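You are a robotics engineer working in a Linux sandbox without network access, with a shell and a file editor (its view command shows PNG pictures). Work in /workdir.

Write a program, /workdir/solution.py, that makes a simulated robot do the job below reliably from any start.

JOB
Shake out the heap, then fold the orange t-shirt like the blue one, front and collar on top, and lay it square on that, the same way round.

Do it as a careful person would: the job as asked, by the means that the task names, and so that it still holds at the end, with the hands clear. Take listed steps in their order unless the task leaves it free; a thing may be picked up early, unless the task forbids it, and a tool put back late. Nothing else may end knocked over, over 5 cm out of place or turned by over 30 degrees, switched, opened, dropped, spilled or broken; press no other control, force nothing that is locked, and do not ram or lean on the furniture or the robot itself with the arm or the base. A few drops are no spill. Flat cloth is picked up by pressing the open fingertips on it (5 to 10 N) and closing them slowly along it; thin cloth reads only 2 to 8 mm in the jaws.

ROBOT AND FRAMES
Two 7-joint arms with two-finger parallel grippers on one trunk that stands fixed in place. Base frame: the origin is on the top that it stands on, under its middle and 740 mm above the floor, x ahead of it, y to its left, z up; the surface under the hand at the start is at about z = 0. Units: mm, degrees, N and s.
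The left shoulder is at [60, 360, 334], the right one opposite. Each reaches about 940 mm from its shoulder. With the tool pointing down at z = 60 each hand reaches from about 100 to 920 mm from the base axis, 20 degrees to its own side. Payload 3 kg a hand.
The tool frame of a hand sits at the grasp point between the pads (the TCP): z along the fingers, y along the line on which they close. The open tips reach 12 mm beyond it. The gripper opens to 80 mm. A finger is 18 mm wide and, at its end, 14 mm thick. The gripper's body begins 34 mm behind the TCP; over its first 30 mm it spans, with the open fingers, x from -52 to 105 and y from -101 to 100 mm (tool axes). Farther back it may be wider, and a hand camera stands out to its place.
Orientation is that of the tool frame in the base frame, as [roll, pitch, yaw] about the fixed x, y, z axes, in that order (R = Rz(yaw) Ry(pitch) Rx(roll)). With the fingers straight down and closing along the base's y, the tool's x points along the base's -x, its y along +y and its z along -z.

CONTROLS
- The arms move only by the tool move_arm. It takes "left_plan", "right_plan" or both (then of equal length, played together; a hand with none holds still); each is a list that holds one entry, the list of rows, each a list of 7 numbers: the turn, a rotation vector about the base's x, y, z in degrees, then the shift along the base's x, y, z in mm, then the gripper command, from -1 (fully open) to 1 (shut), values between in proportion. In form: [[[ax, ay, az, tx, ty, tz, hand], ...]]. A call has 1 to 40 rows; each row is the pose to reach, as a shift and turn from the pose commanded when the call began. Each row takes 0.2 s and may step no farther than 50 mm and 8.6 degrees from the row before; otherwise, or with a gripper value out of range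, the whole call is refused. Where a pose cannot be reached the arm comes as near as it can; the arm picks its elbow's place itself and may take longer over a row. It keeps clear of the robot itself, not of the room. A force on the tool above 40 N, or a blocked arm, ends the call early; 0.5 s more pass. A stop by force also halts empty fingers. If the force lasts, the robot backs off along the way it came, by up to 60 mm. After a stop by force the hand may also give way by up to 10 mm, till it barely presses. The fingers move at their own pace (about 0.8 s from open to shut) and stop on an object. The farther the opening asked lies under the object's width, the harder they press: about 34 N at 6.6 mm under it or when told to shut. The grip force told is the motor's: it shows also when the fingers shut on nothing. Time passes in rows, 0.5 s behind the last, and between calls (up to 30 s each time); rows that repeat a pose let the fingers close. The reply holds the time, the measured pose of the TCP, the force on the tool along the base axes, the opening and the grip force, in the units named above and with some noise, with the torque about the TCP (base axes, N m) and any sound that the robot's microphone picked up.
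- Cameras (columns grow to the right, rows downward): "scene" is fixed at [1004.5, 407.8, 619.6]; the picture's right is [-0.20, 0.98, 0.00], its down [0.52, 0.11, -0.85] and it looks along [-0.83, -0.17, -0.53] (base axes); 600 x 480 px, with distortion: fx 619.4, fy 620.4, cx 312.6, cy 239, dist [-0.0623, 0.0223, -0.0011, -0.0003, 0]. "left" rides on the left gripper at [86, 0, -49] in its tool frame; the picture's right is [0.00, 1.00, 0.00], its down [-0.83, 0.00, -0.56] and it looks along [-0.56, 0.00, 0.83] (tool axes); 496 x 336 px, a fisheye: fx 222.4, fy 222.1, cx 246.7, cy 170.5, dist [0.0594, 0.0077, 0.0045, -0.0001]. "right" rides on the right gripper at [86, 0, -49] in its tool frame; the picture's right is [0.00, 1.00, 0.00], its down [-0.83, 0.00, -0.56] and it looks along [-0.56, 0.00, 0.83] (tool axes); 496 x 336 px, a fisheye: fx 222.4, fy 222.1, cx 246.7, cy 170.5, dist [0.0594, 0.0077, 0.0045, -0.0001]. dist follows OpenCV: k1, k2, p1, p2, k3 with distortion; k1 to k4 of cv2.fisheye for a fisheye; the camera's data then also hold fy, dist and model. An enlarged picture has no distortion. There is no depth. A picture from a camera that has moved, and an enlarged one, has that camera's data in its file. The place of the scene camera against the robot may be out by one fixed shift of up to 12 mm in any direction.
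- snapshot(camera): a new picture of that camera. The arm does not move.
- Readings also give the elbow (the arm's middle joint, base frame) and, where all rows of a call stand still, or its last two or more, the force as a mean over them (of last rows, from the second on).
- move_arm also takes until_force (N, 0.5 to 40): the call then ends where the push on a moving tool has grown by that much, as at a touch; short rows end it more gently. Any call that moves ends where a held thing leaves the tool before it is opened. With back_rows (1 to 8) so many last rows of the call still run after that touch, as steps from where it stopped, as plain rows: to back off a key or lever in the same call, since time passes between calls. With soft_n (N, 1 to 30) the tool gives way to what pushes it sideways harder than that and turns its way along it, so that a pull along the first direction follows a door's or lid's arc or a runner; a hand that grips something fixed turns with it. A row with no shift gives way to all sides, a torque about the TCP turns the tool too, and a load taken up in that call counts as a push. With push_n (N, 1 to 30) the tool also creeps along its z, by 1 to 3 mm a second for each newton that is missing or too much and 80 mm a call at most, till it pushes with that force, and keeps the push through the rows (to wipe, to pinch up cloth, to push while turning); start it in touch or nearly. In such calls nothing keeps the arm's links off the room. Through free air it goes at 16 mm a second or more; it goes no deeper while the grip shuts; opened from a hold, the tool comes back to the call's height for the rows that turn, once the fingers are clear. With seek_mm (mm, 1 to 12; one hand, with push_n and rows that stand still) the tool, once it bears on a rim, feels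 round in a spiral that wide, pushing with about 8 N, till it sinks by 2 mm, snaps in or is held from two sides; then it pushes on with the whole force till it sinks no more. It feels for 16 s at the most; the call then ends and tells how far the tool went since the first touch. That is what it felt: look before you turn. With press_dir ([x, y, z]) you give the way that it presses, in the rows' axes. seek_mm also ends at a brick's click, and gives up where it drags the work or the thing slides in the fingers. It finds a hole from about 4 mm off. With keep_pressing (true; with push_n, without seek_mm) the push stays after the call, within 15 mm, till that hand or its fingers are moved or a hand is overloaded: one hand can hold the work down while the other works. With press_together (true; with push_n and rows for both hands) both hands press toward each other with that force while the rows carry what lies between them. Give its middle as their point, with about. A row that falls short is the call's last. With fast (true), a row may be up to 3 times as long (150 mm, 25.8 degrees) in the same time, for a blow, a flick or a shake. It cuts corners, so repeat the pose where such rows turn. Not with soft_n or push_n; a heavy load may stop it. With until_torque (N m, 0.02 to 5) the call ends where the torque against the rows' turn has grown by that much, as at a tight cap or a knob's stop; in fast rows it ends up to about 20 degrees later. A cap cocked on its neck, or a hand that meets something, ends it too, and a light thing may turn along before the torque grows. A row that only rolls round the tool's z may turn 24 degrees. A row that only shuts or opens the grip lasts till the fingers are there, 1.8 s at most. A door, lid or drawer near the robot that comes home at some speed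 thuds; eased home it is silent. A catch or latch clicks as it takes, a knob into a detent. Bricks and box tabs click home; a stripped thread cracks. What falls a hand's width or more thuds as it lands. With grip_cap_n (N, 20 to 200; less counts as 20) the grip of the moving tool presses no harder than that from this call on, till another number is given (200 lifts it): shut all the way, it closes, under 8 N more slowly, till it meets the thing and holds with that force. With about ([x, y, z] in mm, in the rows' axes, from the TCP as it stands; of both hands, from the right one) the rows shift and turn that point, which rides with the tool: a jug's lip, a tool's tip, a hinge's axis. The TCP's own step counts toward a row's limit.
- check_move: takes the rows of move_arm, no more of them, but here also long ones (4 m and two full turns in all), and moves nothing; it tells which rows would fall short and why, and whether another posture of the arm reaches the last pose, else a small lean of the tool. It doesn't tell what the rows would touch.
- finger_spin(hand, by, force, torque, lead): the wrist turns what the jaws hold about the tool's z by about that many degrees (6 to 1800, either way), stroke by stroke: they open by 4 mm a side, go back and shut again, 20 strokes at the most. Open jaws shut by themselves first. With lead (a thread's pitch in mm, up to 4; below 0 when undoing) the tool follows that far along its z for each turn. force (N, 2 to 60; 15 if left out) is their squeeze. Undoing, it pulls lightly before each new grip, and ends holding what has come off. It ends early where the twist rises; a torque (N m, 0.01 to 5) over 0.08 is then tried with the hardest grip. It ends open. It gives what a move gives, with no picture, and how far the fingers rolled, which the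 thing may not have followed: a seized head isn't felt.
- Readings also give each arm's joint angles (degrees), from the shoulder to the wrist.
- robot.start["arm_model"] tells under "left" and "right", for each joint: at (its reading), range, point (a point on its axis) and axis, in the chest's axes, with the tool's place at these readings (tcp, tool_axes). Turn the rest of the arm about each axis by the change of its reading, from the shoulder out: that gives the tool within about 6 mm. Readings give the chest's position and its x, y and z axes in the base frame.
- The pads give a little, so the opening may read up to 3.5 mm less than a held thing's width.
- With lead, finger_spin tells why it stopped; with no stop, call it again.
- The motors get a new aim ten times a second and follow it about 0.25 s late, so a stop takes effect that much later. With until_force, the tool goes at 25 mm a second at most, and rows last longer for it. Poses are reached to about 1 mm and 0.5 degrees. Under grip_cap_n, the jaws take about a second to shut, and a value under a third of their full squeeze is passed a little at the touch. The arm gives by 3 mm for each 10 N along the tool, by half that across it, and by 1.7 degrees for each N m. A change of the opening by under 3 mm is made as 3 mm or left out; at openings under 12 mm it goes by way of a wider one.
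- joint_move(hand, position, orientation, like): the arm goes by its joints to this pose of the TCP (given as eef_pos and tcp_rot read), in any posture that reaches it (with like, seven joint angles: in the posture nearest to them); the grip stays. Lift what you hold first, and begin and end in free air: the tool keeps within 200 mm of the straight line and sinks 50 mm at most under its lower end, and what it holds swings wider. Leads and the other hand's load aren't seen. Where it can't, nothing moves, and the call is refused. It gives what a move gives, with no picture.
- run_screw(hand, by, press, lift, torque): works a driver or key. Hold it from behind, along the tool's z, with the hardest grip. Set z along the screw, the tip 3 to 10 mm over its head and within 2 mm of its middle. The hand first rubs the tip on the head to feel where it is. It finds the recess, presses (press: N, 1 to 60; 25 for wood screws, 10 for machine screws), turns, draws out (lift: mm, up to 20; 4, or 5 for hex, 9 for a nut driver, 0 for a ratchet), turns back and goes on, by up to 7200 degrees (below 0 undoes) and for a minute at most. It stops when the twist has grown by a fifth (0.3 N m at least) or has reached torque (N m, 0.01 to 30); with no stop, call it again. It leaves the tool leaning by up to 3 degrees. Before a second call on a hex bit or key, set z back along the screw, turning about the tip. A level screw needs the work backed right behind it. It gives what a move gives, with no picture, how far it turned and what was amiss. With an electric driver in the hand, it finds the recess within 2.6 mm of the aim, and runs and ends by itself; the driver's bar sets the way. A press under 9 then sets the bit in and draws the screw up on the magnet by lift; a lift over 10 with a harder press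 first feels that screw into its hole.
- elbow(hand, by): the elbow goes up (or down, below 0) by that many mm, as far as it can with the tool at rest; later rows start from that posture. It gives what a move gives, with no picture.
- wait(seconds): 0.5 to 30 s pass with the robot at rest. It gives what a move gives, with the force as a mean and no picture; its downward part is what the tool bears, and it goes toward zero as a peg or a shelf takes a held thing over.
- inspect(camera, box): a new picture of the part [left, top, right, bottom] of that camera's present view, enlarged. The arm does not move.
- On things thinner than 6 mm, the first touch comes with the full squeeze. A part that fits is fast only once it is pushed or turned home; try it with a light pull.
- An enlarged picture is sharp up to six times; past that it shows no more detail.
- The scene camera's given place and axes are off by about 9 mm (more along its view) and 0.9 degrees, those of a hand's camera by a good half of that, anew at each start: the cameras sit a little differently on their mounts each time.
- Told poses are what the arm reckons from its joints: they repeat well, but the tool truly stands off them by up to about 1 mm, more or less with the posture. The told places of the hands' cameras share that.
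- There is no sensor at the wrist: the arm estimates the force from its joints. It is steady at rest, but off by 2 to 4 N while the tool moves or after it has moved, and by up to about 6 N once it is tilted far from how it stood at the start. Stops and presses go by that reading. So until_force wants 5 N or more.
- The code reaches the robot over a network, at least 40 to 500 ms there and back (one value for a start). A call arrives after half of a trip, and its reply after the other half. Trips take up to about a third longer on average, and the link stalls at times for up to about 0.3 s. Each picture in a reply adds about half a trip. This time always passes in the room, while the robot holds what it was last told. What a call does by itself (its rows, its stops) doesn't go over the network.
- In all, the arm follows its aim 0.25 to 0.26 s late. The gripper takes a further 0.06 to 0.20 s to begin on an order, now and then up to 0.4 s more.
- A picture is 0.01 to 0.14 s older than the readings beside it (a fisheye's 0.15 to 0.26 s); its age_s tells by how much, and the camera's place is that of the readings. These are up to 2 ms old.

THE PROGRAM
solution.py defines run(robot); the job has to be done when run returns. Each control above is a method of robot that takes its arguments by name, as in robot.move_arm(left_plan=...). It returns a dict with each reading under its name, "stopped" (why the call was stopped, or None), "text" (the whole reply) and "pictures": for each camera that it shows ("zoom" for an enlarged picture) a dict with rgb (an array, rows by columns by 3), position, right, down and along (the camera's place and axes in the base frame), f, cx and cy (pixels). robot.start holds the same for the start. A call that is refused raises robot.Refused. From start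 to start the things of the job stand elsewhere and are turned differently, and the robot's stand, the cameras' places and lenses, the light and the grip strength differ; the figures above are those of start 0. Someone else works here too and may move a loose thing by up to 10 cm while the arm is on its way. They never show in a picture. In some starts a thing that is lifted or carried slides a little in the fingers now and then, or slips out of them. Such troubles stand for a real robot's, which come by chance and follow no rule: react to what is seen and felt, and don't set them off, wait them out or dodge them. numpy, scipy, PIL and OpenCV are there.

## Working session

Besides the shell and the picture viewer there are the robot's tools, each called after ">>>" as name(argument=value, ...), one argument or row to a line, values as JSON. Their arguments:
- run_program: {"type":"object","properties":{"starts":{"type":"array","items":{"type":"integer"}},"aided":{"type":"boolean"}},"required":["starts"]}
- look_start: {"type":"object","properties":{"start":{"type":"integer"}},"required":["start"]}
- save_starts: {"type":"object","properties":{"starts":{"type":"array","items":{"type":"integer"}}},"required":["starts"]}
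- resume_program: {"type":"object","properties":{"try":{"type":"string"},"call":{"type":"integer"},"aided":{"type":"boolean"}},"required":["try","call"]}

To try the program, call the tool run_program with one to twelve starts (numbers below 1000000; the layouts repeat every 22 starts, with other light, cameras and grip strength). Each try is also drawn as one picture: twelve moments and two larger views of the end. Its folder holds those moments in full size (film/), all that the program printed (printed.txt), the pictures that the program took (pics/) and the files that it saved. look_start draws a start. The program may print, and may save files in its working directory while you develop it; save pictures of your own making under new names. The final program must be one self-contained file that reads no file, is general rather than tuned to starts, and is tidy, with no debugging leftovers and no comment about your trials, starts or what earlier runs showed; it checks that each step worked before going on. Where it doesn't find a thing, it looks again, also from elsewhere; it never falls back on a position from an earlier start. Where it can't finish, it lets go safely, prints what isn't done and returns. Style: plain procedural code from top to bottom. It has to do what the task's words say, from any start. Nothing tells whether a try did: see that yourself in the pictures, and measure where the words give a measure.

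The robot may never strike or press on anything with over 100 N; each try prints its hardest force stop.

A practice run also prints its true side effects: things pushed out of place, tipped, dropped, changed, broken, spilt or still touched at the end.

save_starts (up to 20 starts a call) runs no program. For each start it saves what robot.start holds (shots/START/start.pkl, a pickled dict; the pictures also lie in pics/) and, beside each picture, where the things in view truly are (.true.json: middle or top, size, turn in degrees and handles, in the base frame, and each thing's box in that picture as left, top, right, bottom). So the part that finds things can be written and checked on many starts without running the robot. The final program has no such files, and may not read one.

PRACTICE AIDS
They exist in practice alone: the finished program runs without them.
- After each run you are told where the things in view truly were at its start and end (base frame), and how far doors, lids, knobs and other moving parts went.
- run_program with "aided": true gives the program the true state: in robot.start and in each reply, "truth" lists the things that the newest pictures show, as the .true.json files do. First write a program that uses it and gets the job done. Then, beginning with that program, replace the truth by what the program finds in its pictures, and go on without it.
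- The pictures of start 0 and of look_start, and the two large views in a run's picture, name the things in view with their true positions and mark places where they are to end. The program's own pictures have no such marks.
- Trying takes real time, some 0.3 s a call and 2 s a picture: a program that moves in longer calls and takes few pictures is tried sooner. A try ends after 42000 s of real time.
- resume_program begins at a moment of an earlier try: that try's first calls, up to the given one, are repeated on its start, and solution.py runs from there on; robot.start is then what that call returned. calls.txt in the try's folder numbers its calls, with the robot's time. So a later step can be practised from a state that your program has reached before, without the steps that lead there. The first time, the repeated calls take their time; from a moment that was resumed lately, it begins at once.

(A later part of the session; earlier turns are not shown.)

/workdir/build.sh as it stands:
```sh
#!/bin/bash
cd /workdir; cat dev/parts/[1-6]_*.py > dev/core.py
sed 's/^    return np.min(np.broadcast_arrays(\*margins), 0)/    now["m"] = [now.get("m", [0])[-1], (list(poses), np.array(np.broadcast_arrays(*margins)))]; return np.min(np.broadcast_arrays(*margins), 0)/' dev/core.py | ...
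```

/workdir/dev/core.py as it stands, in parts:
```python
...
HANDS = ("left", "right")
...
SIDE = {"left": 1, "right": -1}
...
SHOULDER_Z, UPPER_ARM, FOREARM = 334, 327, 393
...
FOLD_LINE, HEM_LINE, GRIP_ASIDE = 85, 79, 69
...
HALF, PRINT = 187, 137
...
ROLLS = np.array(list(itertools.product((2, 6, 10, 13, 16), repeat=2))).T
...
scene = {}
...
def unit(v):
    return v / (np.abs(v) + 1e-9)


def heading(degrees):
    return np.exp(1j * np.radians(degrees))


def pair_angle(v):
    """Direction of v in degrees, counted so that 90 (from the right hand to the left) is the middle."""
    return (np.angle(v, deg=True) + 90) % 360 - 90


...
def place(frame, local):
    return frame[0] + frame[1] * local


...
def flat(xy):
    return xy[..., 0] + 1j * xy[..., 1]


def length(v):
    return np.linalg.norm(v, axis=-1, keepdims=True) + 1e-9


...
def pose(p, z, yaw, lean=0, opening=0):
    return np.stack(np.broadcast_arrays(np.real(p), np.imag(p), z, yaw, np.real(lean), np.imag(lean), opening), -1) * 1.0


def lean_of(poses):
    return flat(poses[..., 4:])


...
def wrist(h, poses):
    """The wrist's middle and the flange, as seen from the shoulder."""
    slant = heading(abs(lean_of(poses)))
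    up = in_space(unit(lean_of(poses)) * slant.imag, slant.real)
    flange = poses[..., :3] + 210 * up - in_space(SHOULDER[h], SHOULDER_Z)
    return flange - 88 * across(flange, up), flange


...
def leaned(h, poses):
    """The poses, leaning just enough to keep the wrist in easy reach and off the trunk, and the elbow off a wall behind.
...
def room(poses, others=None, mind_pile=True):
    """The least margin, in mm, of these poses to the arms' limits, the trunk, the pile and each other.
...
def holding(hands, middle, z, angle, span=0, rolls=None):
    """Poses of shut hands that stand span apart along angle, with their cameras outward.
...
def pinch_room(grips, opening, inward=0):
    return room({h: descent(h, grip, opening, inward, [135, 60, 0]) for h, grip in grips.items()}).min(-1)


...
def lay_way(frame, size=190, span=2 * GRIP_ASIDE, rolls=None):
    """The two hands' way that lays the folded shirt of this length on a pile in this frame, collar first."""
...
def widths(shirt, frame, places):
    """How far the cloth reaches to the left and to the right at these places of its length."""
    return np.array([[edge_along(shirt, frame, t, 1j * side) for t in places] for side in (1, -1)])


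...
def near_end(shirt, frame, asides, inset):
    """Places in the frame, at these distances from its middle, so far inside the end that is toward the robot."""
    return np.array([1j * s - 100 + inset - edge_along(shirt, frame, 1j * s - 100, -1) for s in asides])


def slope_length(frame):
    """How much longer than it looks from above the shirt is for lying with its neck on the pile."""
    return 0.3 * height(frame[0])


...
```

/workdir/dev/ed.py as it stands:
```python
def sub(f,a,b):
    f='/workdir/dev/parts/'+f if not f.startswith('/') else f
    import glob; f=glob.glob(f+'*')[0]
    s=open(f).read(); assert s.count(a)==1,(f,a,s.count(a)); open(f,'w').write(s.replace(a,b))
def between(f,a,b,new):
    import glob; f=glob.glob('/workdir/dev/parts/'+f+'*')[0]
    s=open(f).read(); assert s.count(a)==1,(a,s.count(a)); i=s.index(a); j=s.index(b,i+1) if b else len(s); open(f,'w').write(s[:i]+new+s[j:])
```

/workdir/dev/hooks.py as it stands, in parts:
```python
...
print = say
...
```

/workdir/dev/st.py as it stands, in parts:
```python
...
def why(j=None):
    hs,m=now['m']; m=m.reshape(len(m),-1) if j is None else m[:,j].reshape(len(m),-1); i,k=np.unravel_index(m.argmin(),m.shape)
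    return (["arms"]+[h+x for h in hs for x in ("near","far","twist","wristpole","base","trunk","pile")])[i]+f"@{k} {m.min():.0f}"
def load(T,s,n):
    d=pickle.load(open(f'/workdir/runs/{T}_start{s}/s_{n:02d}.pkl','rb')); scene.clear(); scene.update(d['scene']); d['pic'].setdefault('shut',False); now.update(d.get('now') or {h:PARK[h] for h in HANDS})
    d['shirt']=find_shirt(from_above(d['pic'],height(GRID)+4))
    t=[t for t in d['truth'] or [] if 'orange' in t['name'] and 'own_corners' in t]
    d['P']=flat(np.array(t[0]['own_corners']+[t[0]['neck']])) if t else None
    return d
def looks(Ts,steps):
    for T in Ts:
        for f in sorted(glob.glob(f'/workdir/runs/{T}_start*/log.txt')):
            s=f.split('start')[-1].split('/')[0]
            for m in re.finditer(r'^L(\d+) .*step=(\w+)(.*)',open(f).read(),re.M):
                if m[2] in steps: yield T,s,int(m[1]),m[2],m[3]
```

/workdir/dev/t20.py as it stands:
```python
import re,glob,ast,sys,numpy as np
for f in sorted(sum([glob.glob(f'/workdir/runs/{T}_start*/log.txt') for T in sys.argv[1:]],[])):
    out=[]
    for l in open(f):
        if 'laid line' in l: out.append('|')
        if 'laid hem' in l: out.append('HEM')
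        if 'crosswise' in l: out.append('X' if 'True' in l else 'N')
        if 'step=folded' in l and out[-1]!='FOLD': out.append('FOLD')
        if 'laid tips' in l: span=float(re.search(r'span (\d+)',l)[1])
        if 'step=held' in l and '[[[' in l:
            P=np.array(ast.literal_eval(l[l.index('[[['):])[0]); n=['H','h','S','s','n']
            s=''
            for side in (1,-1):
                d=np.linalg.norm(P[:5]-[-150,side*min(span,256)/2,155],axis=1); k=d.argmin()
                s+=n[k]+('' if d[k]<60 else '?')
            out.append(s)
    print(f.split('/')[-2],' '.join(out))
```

View /tmp/m.png

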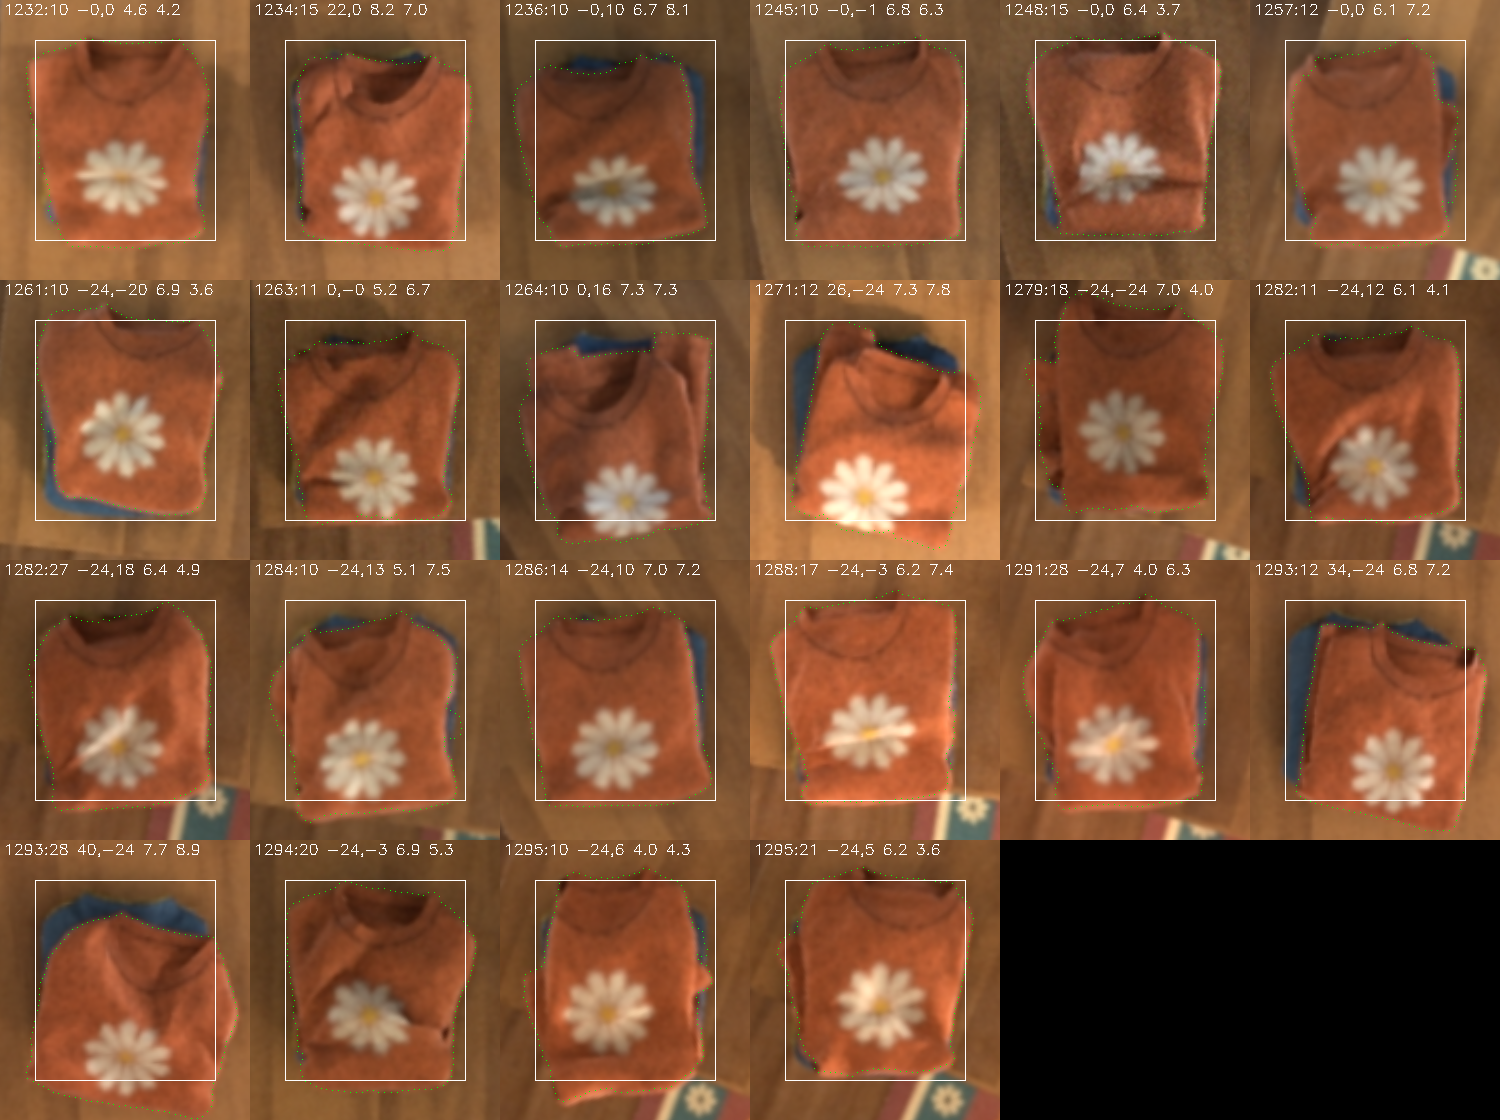

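```bash
cd /workdir && for f in runs/069_start*/log.txt; do echo "== $f"; awk '/step=half/{p=1} p&&/pinch|broken|TEXT|recover|hang/{print} /step=folded/{p=0}' $f | cut -c1-330 | head -7; done; grep -n -A9 "^def lay_way" dev/parts_068/5_spread.py | tail -7; grep -n "let_go(HANDS, -scene" dev/parts_068/6_fold.py
```

```text
== runs/069_start1277/log.txt
== runs/069_start1279/log.txt
step broken off: the right hand holds no cloth
   recover t=502 c=210 l[336, 66, 18, -93, -5, 13] op 6.9 r[329, -69, 21, 87, -7, -16] op 45.8 ['[z21.1 F2', '[z18.9 F4', '[z21.8 F-0', '[z18.8 F0', '[z22.1 F0', '[z18.1 F-1', '[z21.8 F1', '[z17.4 F1']
== runs/069_start1281/log.txt
step broken off: the right hand holds no cloth
   recover t=499 c=202 l[381, 69, 17, -87, -7, 10] op 5.0 r[389, -70, 22, 93, -5, -10] op 45.8 ['[z20.3 F2', '[z18.4 F3', '[z34.5 F0 STOP', '[z31.2 F-0 STOP', '[z20.3 F0', '[z17.8 F0', '[z20.4 F1', '[z17.2 F1']
== runs/069_start1282/log.txt
   pinch t=274 c=134 l[438, 134, 18, -58, -12, 8] op 6.1 r[511, 17, 19, 122, 2, -14] op 4.1 [z21.1 F1 [z17.6 F2 [z22.3 F3 [z20.0 F3
   hang [[[-7, 23, 88], [-14, -31, 83], [18, 25, 137], [1, -26, 106], [7, -2, 67], [-3, -1, 172]]]
   pinch t=722 c=342 l[450, 159, 18, -63, -11, 9] op 6.4 r[512, 36, 19, 117, 0, -14] op 4.9 [z21.1 F1 [z18.2 F0 [z22.3 F2 [z20.4 F2
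   hang [[[-9, 21, 92], [-22, -45, 81], [12, -3, 159], [-1, 3, 163], [3, -12, 67], [-1, 0, 175]]]
== runs/069_start1284/log.txt
   pinch t=264 c=120 l[387, 186, 18, -58, -10, 5] op 5.1 r[461, 69, 19, 122, 0, -12] op 7.5 [z21.3 F-0 [z18.5 F-0 [z22.5 F5 [z21.4 F7
   hang [[[-23, 22, 101], [-25, -29, 89], [-6, -16, 202], [-1, 24, 175], [-8, 3, 71], [-7, 4, 185]]]
== runs/069_start1286/log.txt
step broken off: stopped in row 7 (left hand): the arm was blocked (arm near the other arm); the commanded pose is now the measured one
   recover t=348 c=155 l[430, -51, 83, -122, 0, 12] op 45.4 r[358, -169, 86, 58, -10, -8] op 45.8 []
== runs/069_start1288/log.txt
   pinch t=460 c=201 l[343, 148, 17, -66, -10, 7] op 6.2 r[399, 22, 18, 114, -1, -12] op 7.4 [z20.4 F0 [z17.9 F2 [z21.4 F-0 [z19.7 F3
   hang [[[-24, 22, 113], [-24, -51, 111], [5, 31, 113], [-13, -6, 165], [8, 11, 61], [-4, 3, 180]]]
== runs/069_start1290/log.txt
== runs/069_start1291/log.txt
   pinch t=333 c=165 l[205, 101, 16, -62, 0, 0] op 2.6 r[269, -17, 16, 118, 1, -1] op 2.6 [z17.0 F6 [z16.9 F4 [z17.1 F2 [z16.7 F4
   pinch t=364 c=178 l[339, 178, 17, -62, -10, 6] op 6.6 r[404, 57, 18, 118, 1, -14] op 5.3 [z20.2 F0 [z18.4 F6 [z21.6 F-0 [z18.8 F3
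   TEXT n: row 5 (row 5: joint 6 at its end (1 is at the shoulder); short by 17.0 mm and 2.0 degrees) right_eef_pos: [427.6, 67.7, 173.1] right_tcp_rot: [-179.9, 13.0, -61.2] right_wrist_force: [1.5, 2.8, -2.5] right_torque: [-0.29, 0.09, 0.24] right_opening: 5.3 righ
step broken off: a hand fell short
   recover t=367 c=179 l[359, 190, 156, -62, -1, 8] op 6.3 r[428, 68, 173, 119, 6, -11] op 5.3 ['[z20.2 F0', '[z18.4 F6', '[z21.6 F-0', '[z18.8 F3']
   TEXT row 1 (row 1: joint 6, 7 at its end (1 is at the shoulder); short by 53.0 mm and 2.0 degrees) right_eef_pos: [460.2, -570.1, 339.8] right_tcp_rot: [-180.0, 0.2, -130.0] right_wrist_force: [2.7, 0.9, -0.1] right_torque: [-0.3, 0.29, 0.13] right_opening: 34.3 ri
step broken off: a hand fell short
== runs/069_start1293/log.txt
   pinch t=300 c=146 l[402, 112, 17, -58, -10, 5] op 6.8 r[475, -5, 17, 122, 0, -12] op 7.2 [z21.0 F2 [z19.6 F7 [z21.0 F3 [z19.3 F7
   hang [[[-10, 56, 79], [-12, -50, 78], [0, 10, 162], [0, -21, 168], [8, -8, 82], [-3, -3, 181]]]
   pinch t=700 c=338 l[511, -88, 16, -130, -3, 5] op 7.7 r[422, -194, 18, 50, -15, -8] op 8.9 [z19.8 F3 [z19.5 F8 [z22.1 F2 [z21.2 F7
   hang [[[-31, 42, 94], [-20, -50, 91], [12, 3, 190], [-9, 16, 214], [-6, -2, 72], [-6, 0, 186]]]
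== runs/069_start1294/log.txt
   pinch t=515 c=232 l[446, 105, 17, -79, -8, 9] op 6.9 r[473, -31, 17, 101, -4, -11] op 5.3 [z20.7 F0 [z17.9 F1 [z20.8 F2 [z18.2 F5
   hang [[[-24, 30, 116], [-38, -31, 116], [-24, -51, 220], [-13, -15, 121], [9, -20, 71], [-11, -3, 187]]]
== runs/069_start1295/log.txt
   pinch t=282 c=125 l[427, 121, 18, -69, -10, 10] op 4.0 r[476, -8, 17, 111, 0, -17] op 4.3 [z21.5 F0 [z18.1 F0 [z22.1 F2 [z19.1 F2 [z21.3 F3 [z17.2 F1
   hang [[[-40, 56, 119], [-30, -36, 113], [-28, -74, 173], [-17, 5, 132], [24, 2, 55], [-7, 0, 181]]]
step broken off: the right hand holds no cloth
   recover t=614 c=267 l[442, 114, 18, -78, -9, 14] op 5.9 r[458, -16, 21, 102, -2, -17] op 45.4 ['[z22.1 F-1', '[z19.1 F2', '[z21.7 F3', '[z18.5 F0', '[z21.5 F2', '[z17.1 F0', '[z21.8 F3', '[z17.2 F2 STOP']
55-    share = np.array([1, 1, 1, 0.5, 0, 0])
56-    along = size * (share - 0.5) + [42, 42, -8, 16, 40, 22]
57-    z = scene["pile_top"] + size * share + [33, -7, -27, 16, 58, 38]
58-    tilt = pose(0, 0, 0, -direction * TILT * np.array([0, 0, 0, 0.3, 0.75, 1]))
59-    ways = holding(HANDS, origin + direction * along, z, pair_angle(direction / 1j), span + 3, rolls)
60-    return {h: way + tilt for h, way in ways.items()}
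61-
154:    let_go(HANDS, -scene["pile"][1], 30, 22, 6)
```

```bash
cd /workdir && cat dev/hv.py && python dev/hv.py 069 | cut -c1-200
```

```text
# half-folded shirts with the clamp that followed
exec(open('/workdir/dev/st.py').read())
import ast
sys.path.insert(0,'/workdir'); from lib0 import grid
IM=[]
for T,s,n,step,rest in looks(sys.argv[1].split(','),('half',)):
    d=load(T,s,n); fr=scene['lay'][1]
    txt=open(f'/workdir/runs/{T}_start{s}/log.txt').read(); txt=txt[txt.index(f'\nL{n} '):]
    m=re.search(r'   (pinch|recover).*',txt)
    if not m: continue
    H=np.array([ast.literal_eval(x) for x in re.findall(r' [lr](\[.*?\])',m[0])],float); ops=re.findall(r'op ([\d.]+)',m[0])
    g=place(fr,(30-np.arange(250))[:,None]+1j*(112-np.arange(224))); im=np.clip(np.exp(np.nan_to_num(from_above(d['pic'],height(g)+15,g))),0,255); im=np.clip(im*200/np.median(im[100:180,60:160,0]),0,255).astype('u1')
    for p in local(fr,flat(H)): cv2.rectangle(im,(int(112-p.imag-9),int(30-p.real)),(int(112-p.imag+9),int(30-p.real+46)),(0,255,255),1)
    cv2.putText(im,f'{s} {" ".join(ops)} '+' '.join(f'{(l/fr[1]).imag:.0f}' for l in lean_of(H)),(3,14),0,.45,(255,255,255),1); IM.append(im)
grid(IM,7)
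```

View /tmp/m.png

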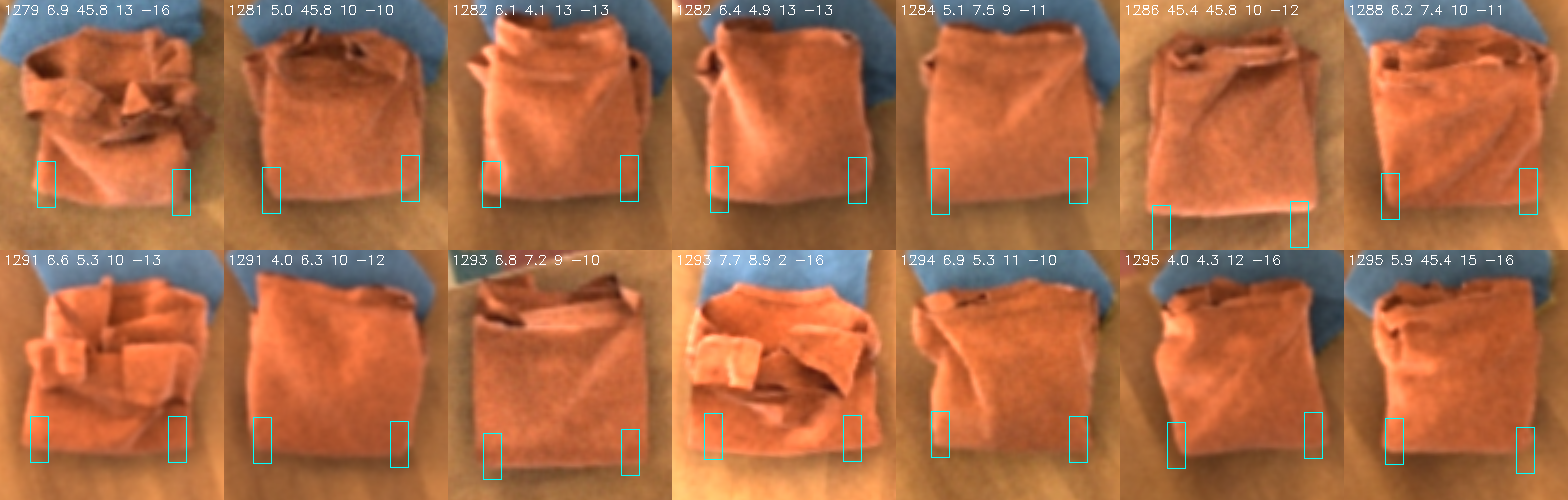

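```bash
cd /workdir && awk '/^L9 /{p=1} p{print} /^L19 /{exit}' runs/069_start1291/log.txt | grep -v -E "widths|blue at|  pile" | cut -c1-250; echo; tail -n +60 runs/069_start1281/log.txt | awk '/step=half/{p=1} p{print}' | grep -v -E "widths|blue at|  pile" | head -16 | cut -c1-250
```

```text
L9 t=224 c=113 real=2323 step=sleeve mid (350,63) area 92 print 0 whole True held []
   pinch t=237 c=117 l[434, 204, 54, -152, 0, 0] op 3.6 [z55.2 F2 STOP [z55.0 F4
   release t=239 c=118 l[461, 159, 71, -152, 0, 0] op 3.6
L10 t=244 c=122 real=2471 step=sleeve mid (351,54) area 84 print 0 whole True held []
   pinch t=260 c=129 l[516, -12, 14, -152, 0, 0] op 2.6 r[259, -80, 14, 28, 0, 0] op 4.3 [z15.5 F2 [z15.0 F2 [z15.1 F2 [z14.8 F2
   release t=263 c=130 l[435, 155, 71, -152, 0, 0] op 2.6 r[228, -22, 30, 28, 0, 0] op 4.3
L11 t=272 c=135 real=2706 step=sleeve mid (332,92) area 59 print 0 whole True held []
step broken off: the left hand holds no cloth
   recover t=302 c=149 l[170, 79, 18, -62, 0, 0] op 28.1 r[232, -35, 16, 118, 0, 0] op 2.6 ['[z16.7 F4', '[z16.7 F4', '[z16.6 F4', '[z16.6 F7', '[z16.5 F6', '[z16.3 F8', '[z16.7 F1', '[z16.7 F3']
L12 t=316 c=158 real=3317 step=halfX mid (336,96) area 59 print 0 whole True held []
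   pinch t=333 c=165 l[205, 101, 16, -62, 0, 0] op 2.6 r[269, -17, 16, 118, 1, -1] op 2.6 [z17.0 F6 [z16.9 F4 [z17.1 F2 [z16.7 F4
   release t=336 c=166 l[399, 199, 79, -62, -4, 7] op 2.6 r[464, 79, 79, 118, 5, -9] op 2.6
L13 t=345 c=171 real=3650 step=half mid (415,133) area 29 print 0 whole True held []
   elbow off left 132 [319.0, 168.0, 21.0, -62.0, -10.0, 6.0, 46.0] [-15.6, 24.8, 34.2, 154.2, -121.1, 12.1, 73.6]
   wrist off left [319.0, 168.0, 21.0, -62.0, -10.0, 6.0, 46.0] [-15.6, 24.8, 34.2, 154.2, -121.1, 12.1, 73.6]
   pinch t=364 c=178 l[339, 178, 17, -62, -10, 6] op 6.6 r[404, 57, 18, 118, 1, -14] op 5.3 [z20.2 F0 [z18.4 F6 [z21.6 F-0 [z18.8 F3
   TEXT n: row 5 (row 5: joint 6 at its end (1 is at the shoulder); short by 17.0 mm and 2.0 degrees) right_eef_pos: [427.6, 67.7, 173.1] right_tcp_rot: [-179.9, 13.0, -61.2] right_wrist_force: [1.5, 2.8, -2.5] right_torque: [-0.29, 0.09, 0.24] right
step broken off: a hand fell short
   recover t=367 c=179 l[359, 190, 156, -62, -1, 8] op 6.3 r[428, 68, 173, 119, 6, -11] op 5.3 ['[z20.2 F0', '[z18.4 F6', '[z21.6 F-0', '[z18.8 F3']
   TEXT row 1 (row 1: joint 6, 7 at its end (1 is at the shoulder); short by 53.0 mm and 2.0 degrees) right_eef_pos: [460.2, -570.1, 339.8] right_tcp_rot: [-180.0, 0.2, -130.0] right_wrist_force: [2.7, 0.9, -0.1] right_torque: [-0.3, 0.29, 0.13] righ
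step broken off: a hand fell short
   recover t=374 c=184 l[359, 190, 159, -62, -1, 8] op 6.3 r[460, -570, 340, 50, 0, 0] op 34.3 ['[z20.2 F0', '[z18.4 F6', '[z21.6 F-0', '[z18.8 F3']
   TEXT row 3 (row 3: joint 6, 7 at its end (1 is at the shoulder); short by 39.0 mm and 1.0 degrees) right_eef_pos: [460.1, -570.0, 339.8] right_tcp_rot: [-180.0, 0.2, -130.0] right_wrist_force: [1.9, 0.8, -0.2] right_torque: [-0.2, 0.18, 0.25] righ
while letting go: a hand fell short
L14 t=384 c=190 real=4419 step=foldedX mid (395,134) area 31 print 0 whole True held []
   pinch t=394 c=194 l[315, 185, 18, -45, 0, 0] op 7.3 [z18.7 F9 [z19.3 F8
   laid line (285,-68)@-98 270 span 0 off pile 228 t=405 c=197 l[320, 200, 150, -98, 4, -1] op 6.9
L15 t=409 c=200 real=4820 step=line mid (287,137) area 27 print 0 whole False held ['left']
   pinch t=424 c=207 l[218, 32, 15, -90, 0, 0] op 4.3 [z16.2 F2 [z16.2 F2
   laid line (285,-68)@-98 270 span 0 off pile 228 t=434 c=210 l[320, 200, 150, -98, 4, -1] op 4.3
L16 t=438 c=213 real=5194 step=line mid (324,80) area 38 print 0 whole False held ['left']
   pinch t=450 c=217 r[292, -47, 14, 90, 0, 0] op 4.6 [z15.4 F-0 [z15.1 F2
   laid tips (365,0)@0 150 span 355 off pile 130 t=459 c=220 l[215, 128, 155, -90, 11, -4] op 4.0 r[215, -128, 155, 90, 11, 4] op 4.6
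L17 t=460 c=223 real=5602 step=held area 33 print 0 [[[-30, 193, 2], [2, -88, 2], [-151, -147, 143], [-152, 115, 140], [-177, 13, 2], [-126, 33, 54]]]
   fit 70 1.00 (360,56)@6
L18 t=472 c=230 real=5693 step=tips mid (263,36) area 57 print 0 whole True held []
   fit 70 1.00 (359,57)@6
   flat hem
   pinch t=489 c=237 l[315, 181, 14, -84, 0, 0] op 2.0 r[340, -72, 14, 96, 0, 0] op 3.3 [z15.7 F2 [z15.3 F4 [z15.7 F1 [z15.2 F1
   laid hem (492,177)@30 355 span 256 off pile -62 t=498 c=240 l[238, 178, 183, -60, 21, -6] op 2.0 r[366, -43, 183, 120, 0, 0] op 3.0
   release t=500 c=241 l[159, 133, 28, -60, 17, -7] op 2.0 r[287, -89, 20, 120, 0, 0] op 3.0
L19 t=509 c=246 real=6041 step=hem mid (352,94) area 108 print 3038 whole True held []

L15 t=463 c=188 real=5232 step=half mid (431,3) area 28 print 0 whole True held []
step broken off: the right hand holds no cloth
   recover t=499 c=202 l[381, 69, 17, -87, -7, 10] op 5.0 r[389, -70, 22, 93, -5, -10] op 45.8 ['[z20.3 F2', '[z18.4 F3', '[z34.5 F0 STOP', '[z31.2 F-0 STOP', '[z20.3 F0', '[z17.8 F0', '[z20.4 F1', '[z17.2 F1']
L16 t=515 c=211 real=6203 step=foldedX mid (444,7) area 27 print 0 whole True held []
   wrist off right [378.0, -58.0, 61.0, 91.0, -6.0, -13.0, 46.0] [40.7, 17.9, 11.4, 148.6, 63.3, 0.1, -103.2]
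   pinch t=535 c=218 l[399, 68, 18, -89, -6, 13] op 6.6 r[401, -58, 43, 91, -6, -13] op 1.5 [z20.8 F2 [z17.7 F3 [z46.4 F1 STOP [z42.9 F1
   hang [[[-55, -22, 42], [-31, -53, 78], [-1, -25, 120], [72, 8, 1], [15, -72, 44], [6, -32, 131]]]
   elbow off left 173 [529.0, 85.0, 79.0, -48.0, 9.0, 26.0, 0.0] [-32.6, 43.8, 54.0, 129.5, -16.1, 24.9, -19.7]
step broken off: the right hand holds no cloth
   recover t=545 c=224 l[529, 85, 79, -48, 9, 26] op 6.2 r[615, -11, 79, 132, 27, 7] op 0.0 ['[z20.8 F2', '[z17.7 F3', '[z46.4 F1 STOP', '[z42.9 F1']
L17 t=560 c=233 real=6832 step=foldedX mid (460,-7) area 31 print 0 whole True held []
   pinch t=576 c=237 r[376, -59, 14, 60, 0, 0] op 3.4 [z15.4 F2 [z14.9 F4
   laid line (277,49)@112 270 span 0 off pile 143 t=587 c=240 r[380, -200, 150, 112, 0, 0] op 3.4
L18 t=592 c=243 real=7242 step=line mid (333,-41) area 43 print 3475 whole False held ['right']
   pinch t=604 c=247 l[295, 98, 16, -90, 0, 0] op 4.3 [z17.2 F5 [z17.2 F4
   laid tips (365,0)@0 150 span 355 off pile 56 t=613 c=250 l[215, 128, 155, -90, 11, -4] op 4.2 r[215, -128, 155, 90, 11, 4] op 3.3
```

```bash
cd /workdir && python dev/t20.py 069 | cut -c1-400
```

```text
069_start1277 | hs Ss | HS sS | HS sS
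069_start1279 | HS sS HEM X | SH Ss HEM FOLD |
069_start1281 | | sS HEM X | SH Ss HEM FOLD | h?s H?s h?s Ss
069_start1282 | SH Ss HEM FOLD | | Hn? sn? HEM X | hs Ss HEM FOLD
069_start1284 | SH Ss HEM FOLD | | Hn H?n h?n Hn | | | HS sS HEM X | hs Ss
069_start1286 | SH Ss HEM FOLD
069_start1288 | | sh? sS HEM X | SH Ss HEM FOLD
069_start1290 | | sh sS HEM X | SH? n?H? ns? nh | nh nH nh s?h | | | | |
069_start1291 | SH Ss HEM FOLD | | sS HEM X | SH Ss HEM FOLD
069_start1293 | hs Ss HEM FOLD | | nH? sH? sH? SH? | SH Ss HEM FOLD
069_start1294 | nh nH? sH? sS | sS sS? HEM X | SH Ss HEM FOLD
069_start1295 | Ss HEM FOLD | | SH Ss HEM FOLD
```

```bash
cd /workdir && cat > /tmp/a.py <<'E'
exec(open('/workdir/dev/st.py').read())
import ast
def q46(h,p):
    w,f=wrist(h,p); reach=length(w)[0]
    raised = np.degrees(np.arcsin(w[2] / reach) + np.arccos((UPPER_ARM**2 + reach**2 - FOREARM**2) / (2 * UPPER_ARM * reach)))
    bend = 206.7 - np.degrees(np.arccos((UPPER_ARM**2 + FOREARM**2 - reach**2) / (2 * UPPER_ARM * FOREARM)))
    L=lean_of(p)/unit(flat(f))
    return round(bend),round(104.6+raised-bend+L.real),round(L.imag*SIDE[h])
OK=[]
for f in sorted(glob.glob('runs/06[789]_start*/log.txt')):
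    step=''
    for l in open(f):
        if l.startswith('L'): step=re.search('step=(\w+)',l)[1]
        if 'wrist off' in l:
            p,q=[np.array(ast.literal_eval(x)) for x in re.findall(r'\[.*?\]',l)]; h=l.split()[2]
            if p[2]<170 and 'start1277' not in f: print(f[14:18],step,h[0],p.astype(int).tolist(),q46(h,p),q[2:6].round().astype(int))
        if l.startswith('   pinch'):
            for h,x in re.findall(r' ([lr])(\[.*?\])',l): OK.append(q46('left' if h=='l' else 'right',np.array(ast.literal_eval(x)+[0.]))+(step=='half',))
OK=np.array(OK); print(len(OK),np.percentile(OK[:,1],[0,5,25,50,75])); print(OK[OK[:,3]>0,:3].tolist())
E
python /tmp/a.py 2>&1 | grep -v Warn
```

```text
  if l.startswith('L'): step=re.search('step=(\w+)',l)[1]
1232 half l [373, 87, 61, -93, -5, 13, 46] (159, -5, 7) [ -2 149  81   5]
1232 half l [373, 87, 21, -93, -5, 13, 46] (156, -12, 7) [ 38 150  55 -14]
1233 tipsX r [114, -676, 100, 94, -18, -29, 34] (151, 52, 17) [-89 143  82 128]
1234 tips r [350, -410, 20, 44, -1, -1, 80] (171, -7, 1) [-25 160  88   9]
1234 half l [332, 145, 61, -57, -10, 5, 46] (170, -10, -3) [  1 156 -96   0]
1241 start r [298, -18, 40, 208, -19, -10, 80] (160, -19, -12) [  22  145 -115   15]
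1255 tips r [226, -551, 20, -123, -12, -19, 80] (172, 7, 19) [ 11 166  67  20]
1257 sleeve r [147, -101, 17, 180, 12, 0, 28] (171, 0, 11) [-12 163  76  15]
1257 half l [329, 76, 61, -94, -5, 16, 46] (164, -12, 9) [-121  152 -101   18]
1257 half r [320, -48, 61, 86, -7, -16, 46] (162, -14, 6) [-14 147 105   5]
1261 half r [359, -37, 61, 102, -3, -14, 46] (155, -3, 8) [  5 147  66   4]
1264 held l [260, 128, 45, -90, 0, 0, 34] (171, 2, 0) [142 165  64  10]
1264 sleeve l [595, -143, 38, -122, 5, 8, 0] (79, 45, 9) [ 56  75 -53  58]
1264 sleeve r [522, -257, 38, 58, -5, -8, 0] (145, 6, 7) [-10 140  52  13]
1264 half r [394, -179, 61, 60, -12, -8, 46] (166, -13, 2) [ -3 150 103  -1]
1271 tips r [276, -628, 40, 46, -10, -10, 80] (162, 9, 14) [-11 157  58  20]
1271 tips r [395, -450, 20, 46, -10, -10, 80] (165, -9, 13) [ 12 153  90   8]
1279 half l [313, 67, 61, -93, -5, 13, 46] (164, -10, 5) [-120  152  -98   20]
1279 half r [306, -68, 61, 87, -7, -16, 46] (166, -17, 6) [-19 150 109   7]
1281 foldedX r [378, -58, 61, 91, -6, -13, 46] (155, -5, 6) [ 11 149  63   0]
1284 half l [368, 174, 61, -58, -10, 5, 46] (168, -9, -1) [ -6 154 -96  -4]
1284 half l [368, 174, 21, -58, -10, 5, 46] (165, -17, -1) [   9  146 -122    2]
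1286 held l [245, 128, 45, -90, 2, -1, 34] (171, 4, 1) [109 163  88  40]
1286 held l [315, 128, 165, -90, 2, -1, 34] (164, 34, 1) [ 75 160  58  55]
1286 corner l [547, -136, 38, -123, 5, 8, 0] (92, 38, 9) [ 67  87 -69  61]
1286 corner r [478, -242, 38, 57, -5, -8, 0] (152, 2, 7) [-32 144  74  19]
1286 foldedX l [516, 273, 79, -29, 0, 27, 0] (145, 18, 27) [  5 140  55  32]
1286 foldedX r [640, 204, 79, 151, -5, -9, 0] (60, 48, 3) [ 51  57 -55  58]
1291 half l [319, 168, 21, -62, -10, 6, 46] (171, -23, -1) [  34  154 -121   12]
1293 tips r [277, -628, 40, 46, -10, -10, 80] (162, 9, 14) [-12 157  58  20]
1293 tips r [396, -451, 20, 46, -10, -10, 80] (165, -9, 13) [ 14 153  89   7]
1293 half l [382, 100, 21, -58, -10, 5, 46] (156, -10, -3) [-24 151 -51 -11]
528 [-23.    -6.     0.     4.    11.25]
[[153, -10, 8], [150, -8, 3], [165, -18, -2], [131, 8, 9], [146, -4, 4], [125, 9, 6], [147, -1, 1], [143, -2, 4], [148, -5, 3], [131, 7, 7], [158, -17, 9], [157, -19, 7], [160, -15, 2], [148, -7, 8], [160, -10, -2], [139, 3, 7], [119, 15, 9], [161, -19, 2], [155, -11, -2], [124, 14, 10], [153, -13, 1], [121, 16, 13], [153, -13, 3], [120, 14, 11], [163, -16, 0], [123, 13, 9], [166, -20, 0], [138, 3, 8], [169, -22, -1], [133, 6, 10], [166, -19, 0], [132, 5, 10], [154, -10, -2], [130, 10, 10], [110, 23, 1], [160, -23, 1], [148, -6, 3], [135, 4, 7], [153, -12, 3], [132, 5, 14]]
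```

```bash
cd /workdir && cat > /tmp/e.py <<'E'
exec(open('/workdir/dev/ed.py').read())
between('5_','def lay_way(','def plan_hem_lay','''def lay_way(frame, size=190, span=2 * GRIP_ASIDE, rolls=None):
    """The two hands' way that lays the folded shirt of this length on a pile in this frame, collar first.

    Where one wrist has to lean toward the collar to reach, both do. That holds the cloth back, so they stop short.
    """
    origin, direction = np.asarray(frame[0])[..., None], np.asarray(frame[1])[..., None]
    share = np.array([1, 1, 1, 0.5, 0, 0])
    along = size * (share - 0.5) + [42, 42, -8, 14, 35, 15]
    z = scene["pile_top"] + size * share + [33, -7, -27, 16, 58, 38]
    ways = holding(HANDS, origin + direction * along, z, pair_angle(direction / 1j), span + 3, rolls)
    ways = {h: way + pose(0, 0, 0, -direction * np.array([0, 0, 0, 3, 8, 10])) for h, way in ways.items()}
    tilt = np.max([(lean_of(leaned(h, way) - way) / direction).real for h, way in ways.items()], 0)
    return {h: way + pose(tilt * direction, 0, 0, 0.85 * tilt * direction) for h, way in ways.items()}


''')
E
python /tmp/e.py && ./build.sh && cat > dev/t27.py <<'E'
# clamp and lay clearances per roll pair
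exec(open('/workdir/dev/st.py').read())
for T,s,n,step,rest in looks(sys.argv[1].split(','),('half',)):
    d=load(T,s,n); frame=scene['lay'][1]; shirt=d['shirt']
    left, right = widths(shirt, frame, (55 - HALF, 70 - HALF)).mean(1)
    asides = (left - right) / 2 + np.array([1, -1]) * (np.clip((left + right) / 2 - 14, 62, GRIP_ASIDE) - 8)
    ends = near_end(shirt, frame, asides, 0) + [8j, -8j]
    size = slope_length(frame) - ends.real.mean() - 2
    w2=widths(shirt,frame,ends.real.mean()+np.array([20,30,40])).mean(1)
    print(s,np.round(frame[0]),round(np.angle(frame[1],deg=True)),np.round(scene['pile'][0]),round(np.angle(scene['pile'][1],deg=True)),'w',round(left),round(right),w2.round())
    for span in (138,126):
        angle = pair_angle((ends[0] - ends[1]) * frame[1])
        start, inward = place(frame, ends.mean() + 38), heading(angle - 90)
        grips = {h: grip + pose(0, 0, 0, -2.5 * inward) for h, grip in holding(HANDS, start, 0, angle, span, ROLLS).items()}
        first=pinch_room(grips, 46, inward); w1=why(6); W=lay_way(scene["pile"], size, span, ROLLS[..., None]); last=room(W).min(-1)
        print('    ',span,first[::6].round(),w1,last[::6].round(),why(6),[np.round(lean_of(leaned(h,W[h][12,-1]))/scene['pile'][1]) for h in HANDS])
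E
python dev/t27.py 069 | sed 's/np.complex128//g'
```

```text
1468 dev/core.py
1279 (468+1j) 0 (476+11j) -118 w 80 84 [81. 76.]
     138 [29. 34. 39. 43. 48.] leftpile@2 34 [-67. -42. -14.   7.  29.] arms@1 -42 [(-10-10j), (-10+10j)]
     126 [24. 34. 39. 43. 48.] leftpile@2 34 [-75. -52. -25.  -4.  18.] arms@1 -52 [(-10-10j), (-10+10j)]
1281 (517+1j) -2 (512-10j) -142 w 80 90 [79. 88.]
     138 [29. 34. 39. 43. 48.] rightpile@2 34 [-25.  -4.  19.  37.  56.] arms@1 -4 [(-10-10j), (-10+10j)]
     126 [23. 34. 39. 43. 48.] rightpile@2 34 [-32. -13.   9.  27.  46.] arms@1 -13 [(-10-10j), (-10+10j)]
1282 (586+139j) 29 (594+122j) -121 w 83 84 [84. 84.]
     138 [ 5. 24. 39. 43. 48.] arms@2 24 [-55. -31.  -5.  14.  32.] arms@1 -31 [(9-10j), (9+10j)]
     126 [-6. 16. 35. 43. 48.] arms@2 16 [-63. -41. -16.   4.  22.] arms@1 -41 [(9-10j), (9+10j)]
1282 (600+154j) 23 (598+126j) -120 w 84 92 [83. 93.]
     138 [ -6.  -9. -11. -13. -14.] rightpile@2 -9 [-56. -33.  -7.  12.  29.] arms@1 -33 [(11-10j), (11+10j)]
     126 [-64. -67. -70. -71. -73.] rightpile@2 -67 [-65. -42. -17.   1.  20.] arms@1 -42 [(11-10j), (11+10j)]
1284 (541+190j) 28 (547+169j) -129 w 88 90 [87. 90.]
     138 [14. 34. 39. 28. 36.] leftpile@2 34 [-27.  -6.  17.  35.  40.] arms@1 -6 [(7-10j), (7+10j)]
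     126 [ 4. 27. 39. 39. 34.] arms@2 27 [-35. -15.   8.  25.  42.] arms@1 -15 [(7-10j), (7+10j)]
1286 (539-206j) -33 (540+172j) -119 w 89 86 [89. 89.]
     138 [18. 34. 31. 36. 32.] rightpile@2 34 [-48. -25.   1.  20.  37.] arms@1 -25 [(10-10j), (10+10j)]
     126 [ 8. 30. 39. 36. 31.] arms@2 30 [-55. -34. -10.   9.  28.] arms@1 -34 [(8-10j), (8+10j)]
1288 (501+141j) 22 (500+151j) -126 w 82 88 [78. 87.]
     138 [29. 34. 30. 30. 31.] leftpile@2 34 [-31.  -9.  14.  33.  35.] arms@1 -9 [(-3-10j), (-3+10j)]
     126 [24. 34. 34. 28. 32.] leftpile@2 34 [-38. -18.   5.  23.  38.] arms@1 -18 [(-3-10j), (-3+10j)]
1291 (493+179j) 28 (513+173j) -119 w 90 82 [92. 82.]
     138 [26. 32. 33. 29. 28.] leftnear@1 32 [-45. -23.   2.  22.  42.] arms@1 -23 [(5-10j), (5+10j)]
     126 [21. 32. 32. 28. 35.] leftnear@1 32 [-53. -32.  -8.  12.  31.] arms@1 -32 [(3-10j), (3+10j)]
1291 (515+170j) 27 (513+173j) -119 w 94 84 [92. 80.]
     138 [26. 32. 34. 29. 30.] leftnear@0 32 [-45. -22.   3.  22.  39.] arms@1 -22 [(5-10j), (5+10j)]
     126 [16. 34. 31. 33. 30.] rightpile@2 34 [-52. -32.  -7.  12.  32.] arms@1 -32 [(5-10j), (5+10j)]
1293 (569+131j) 30 (586-232j) 135 w 89 91 [88. 89.]
     138 [ 6. 25. 39. 43. 48.] arms@2 25 [-24.   1.  18.  31.  36.] arms@4 1 [(31-10j), (31+10j)]
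     126 [-1. 16. 35. 43. 48.] arms@2 16 [-35. -10.  10.  22.  35.] arms@4 -10 [(29-10j), (29+10j)]
1293 (570-227j) -39 (583-242j) 130 w 96 94 [99. 99.]
     138 [-1. 18. 39. 43. 48.] arms@2 18 [-25. -11.   4.  17.  30.] arms@5 -11 [(36-10j), (36+10j)]
     126 [-8. 10. 29. 43. 48.] arms@2 10 [-32. -19.  -5.   7.  20.] arms@5 -19 [(36-10j), (36+10j)]
1294 (590+69j) 13 (591+65j) -134 w 84 86 [82. 85.]
     138 [ 9. 30. 39. 43. 48.] arms@2 30 [-37. -15.   9.  28.  36.] arms@1 -15 [(-2-10j), (-2+10j)]
     126 [-1. 20. 39. 43. 48.] arms@2 20 [-44. -24.  -1.  18.  37.] arms@1 -24 [(-2-10j), (-2+10j)]
1295 (579+108j) 16 (580+78j) -116 w 70 97 [66. 99.]
     138 [10. 32. 39. 43. 46.] arms@2 32 [-70. -44. -16.   5.  27.] arms@1 -44 [(2-10j), (4+9j)]
     126 [ 0. 21. 24. 27. 29.] rightpile@2 21 [-79. -55. -27.  -6.  16.] arms@1 -55 [(1-10j), (2+9j)]
1295 (590+80j) 11 (592+86j) -115 w 75 82 [78. 79.]
     138 [ 9. 31. 39. 43. 48.] arms@2 31 [-72. -45. -17.   5.  22.] arms@1 -45 [(5-10j), (7+9j)]
     126 [-0. 21. 39. 43. 48.] arms@2 21 [-81. -56. -28.  -7.  13.] arms@1 -56 [(4-10j), (7+8j)]
```

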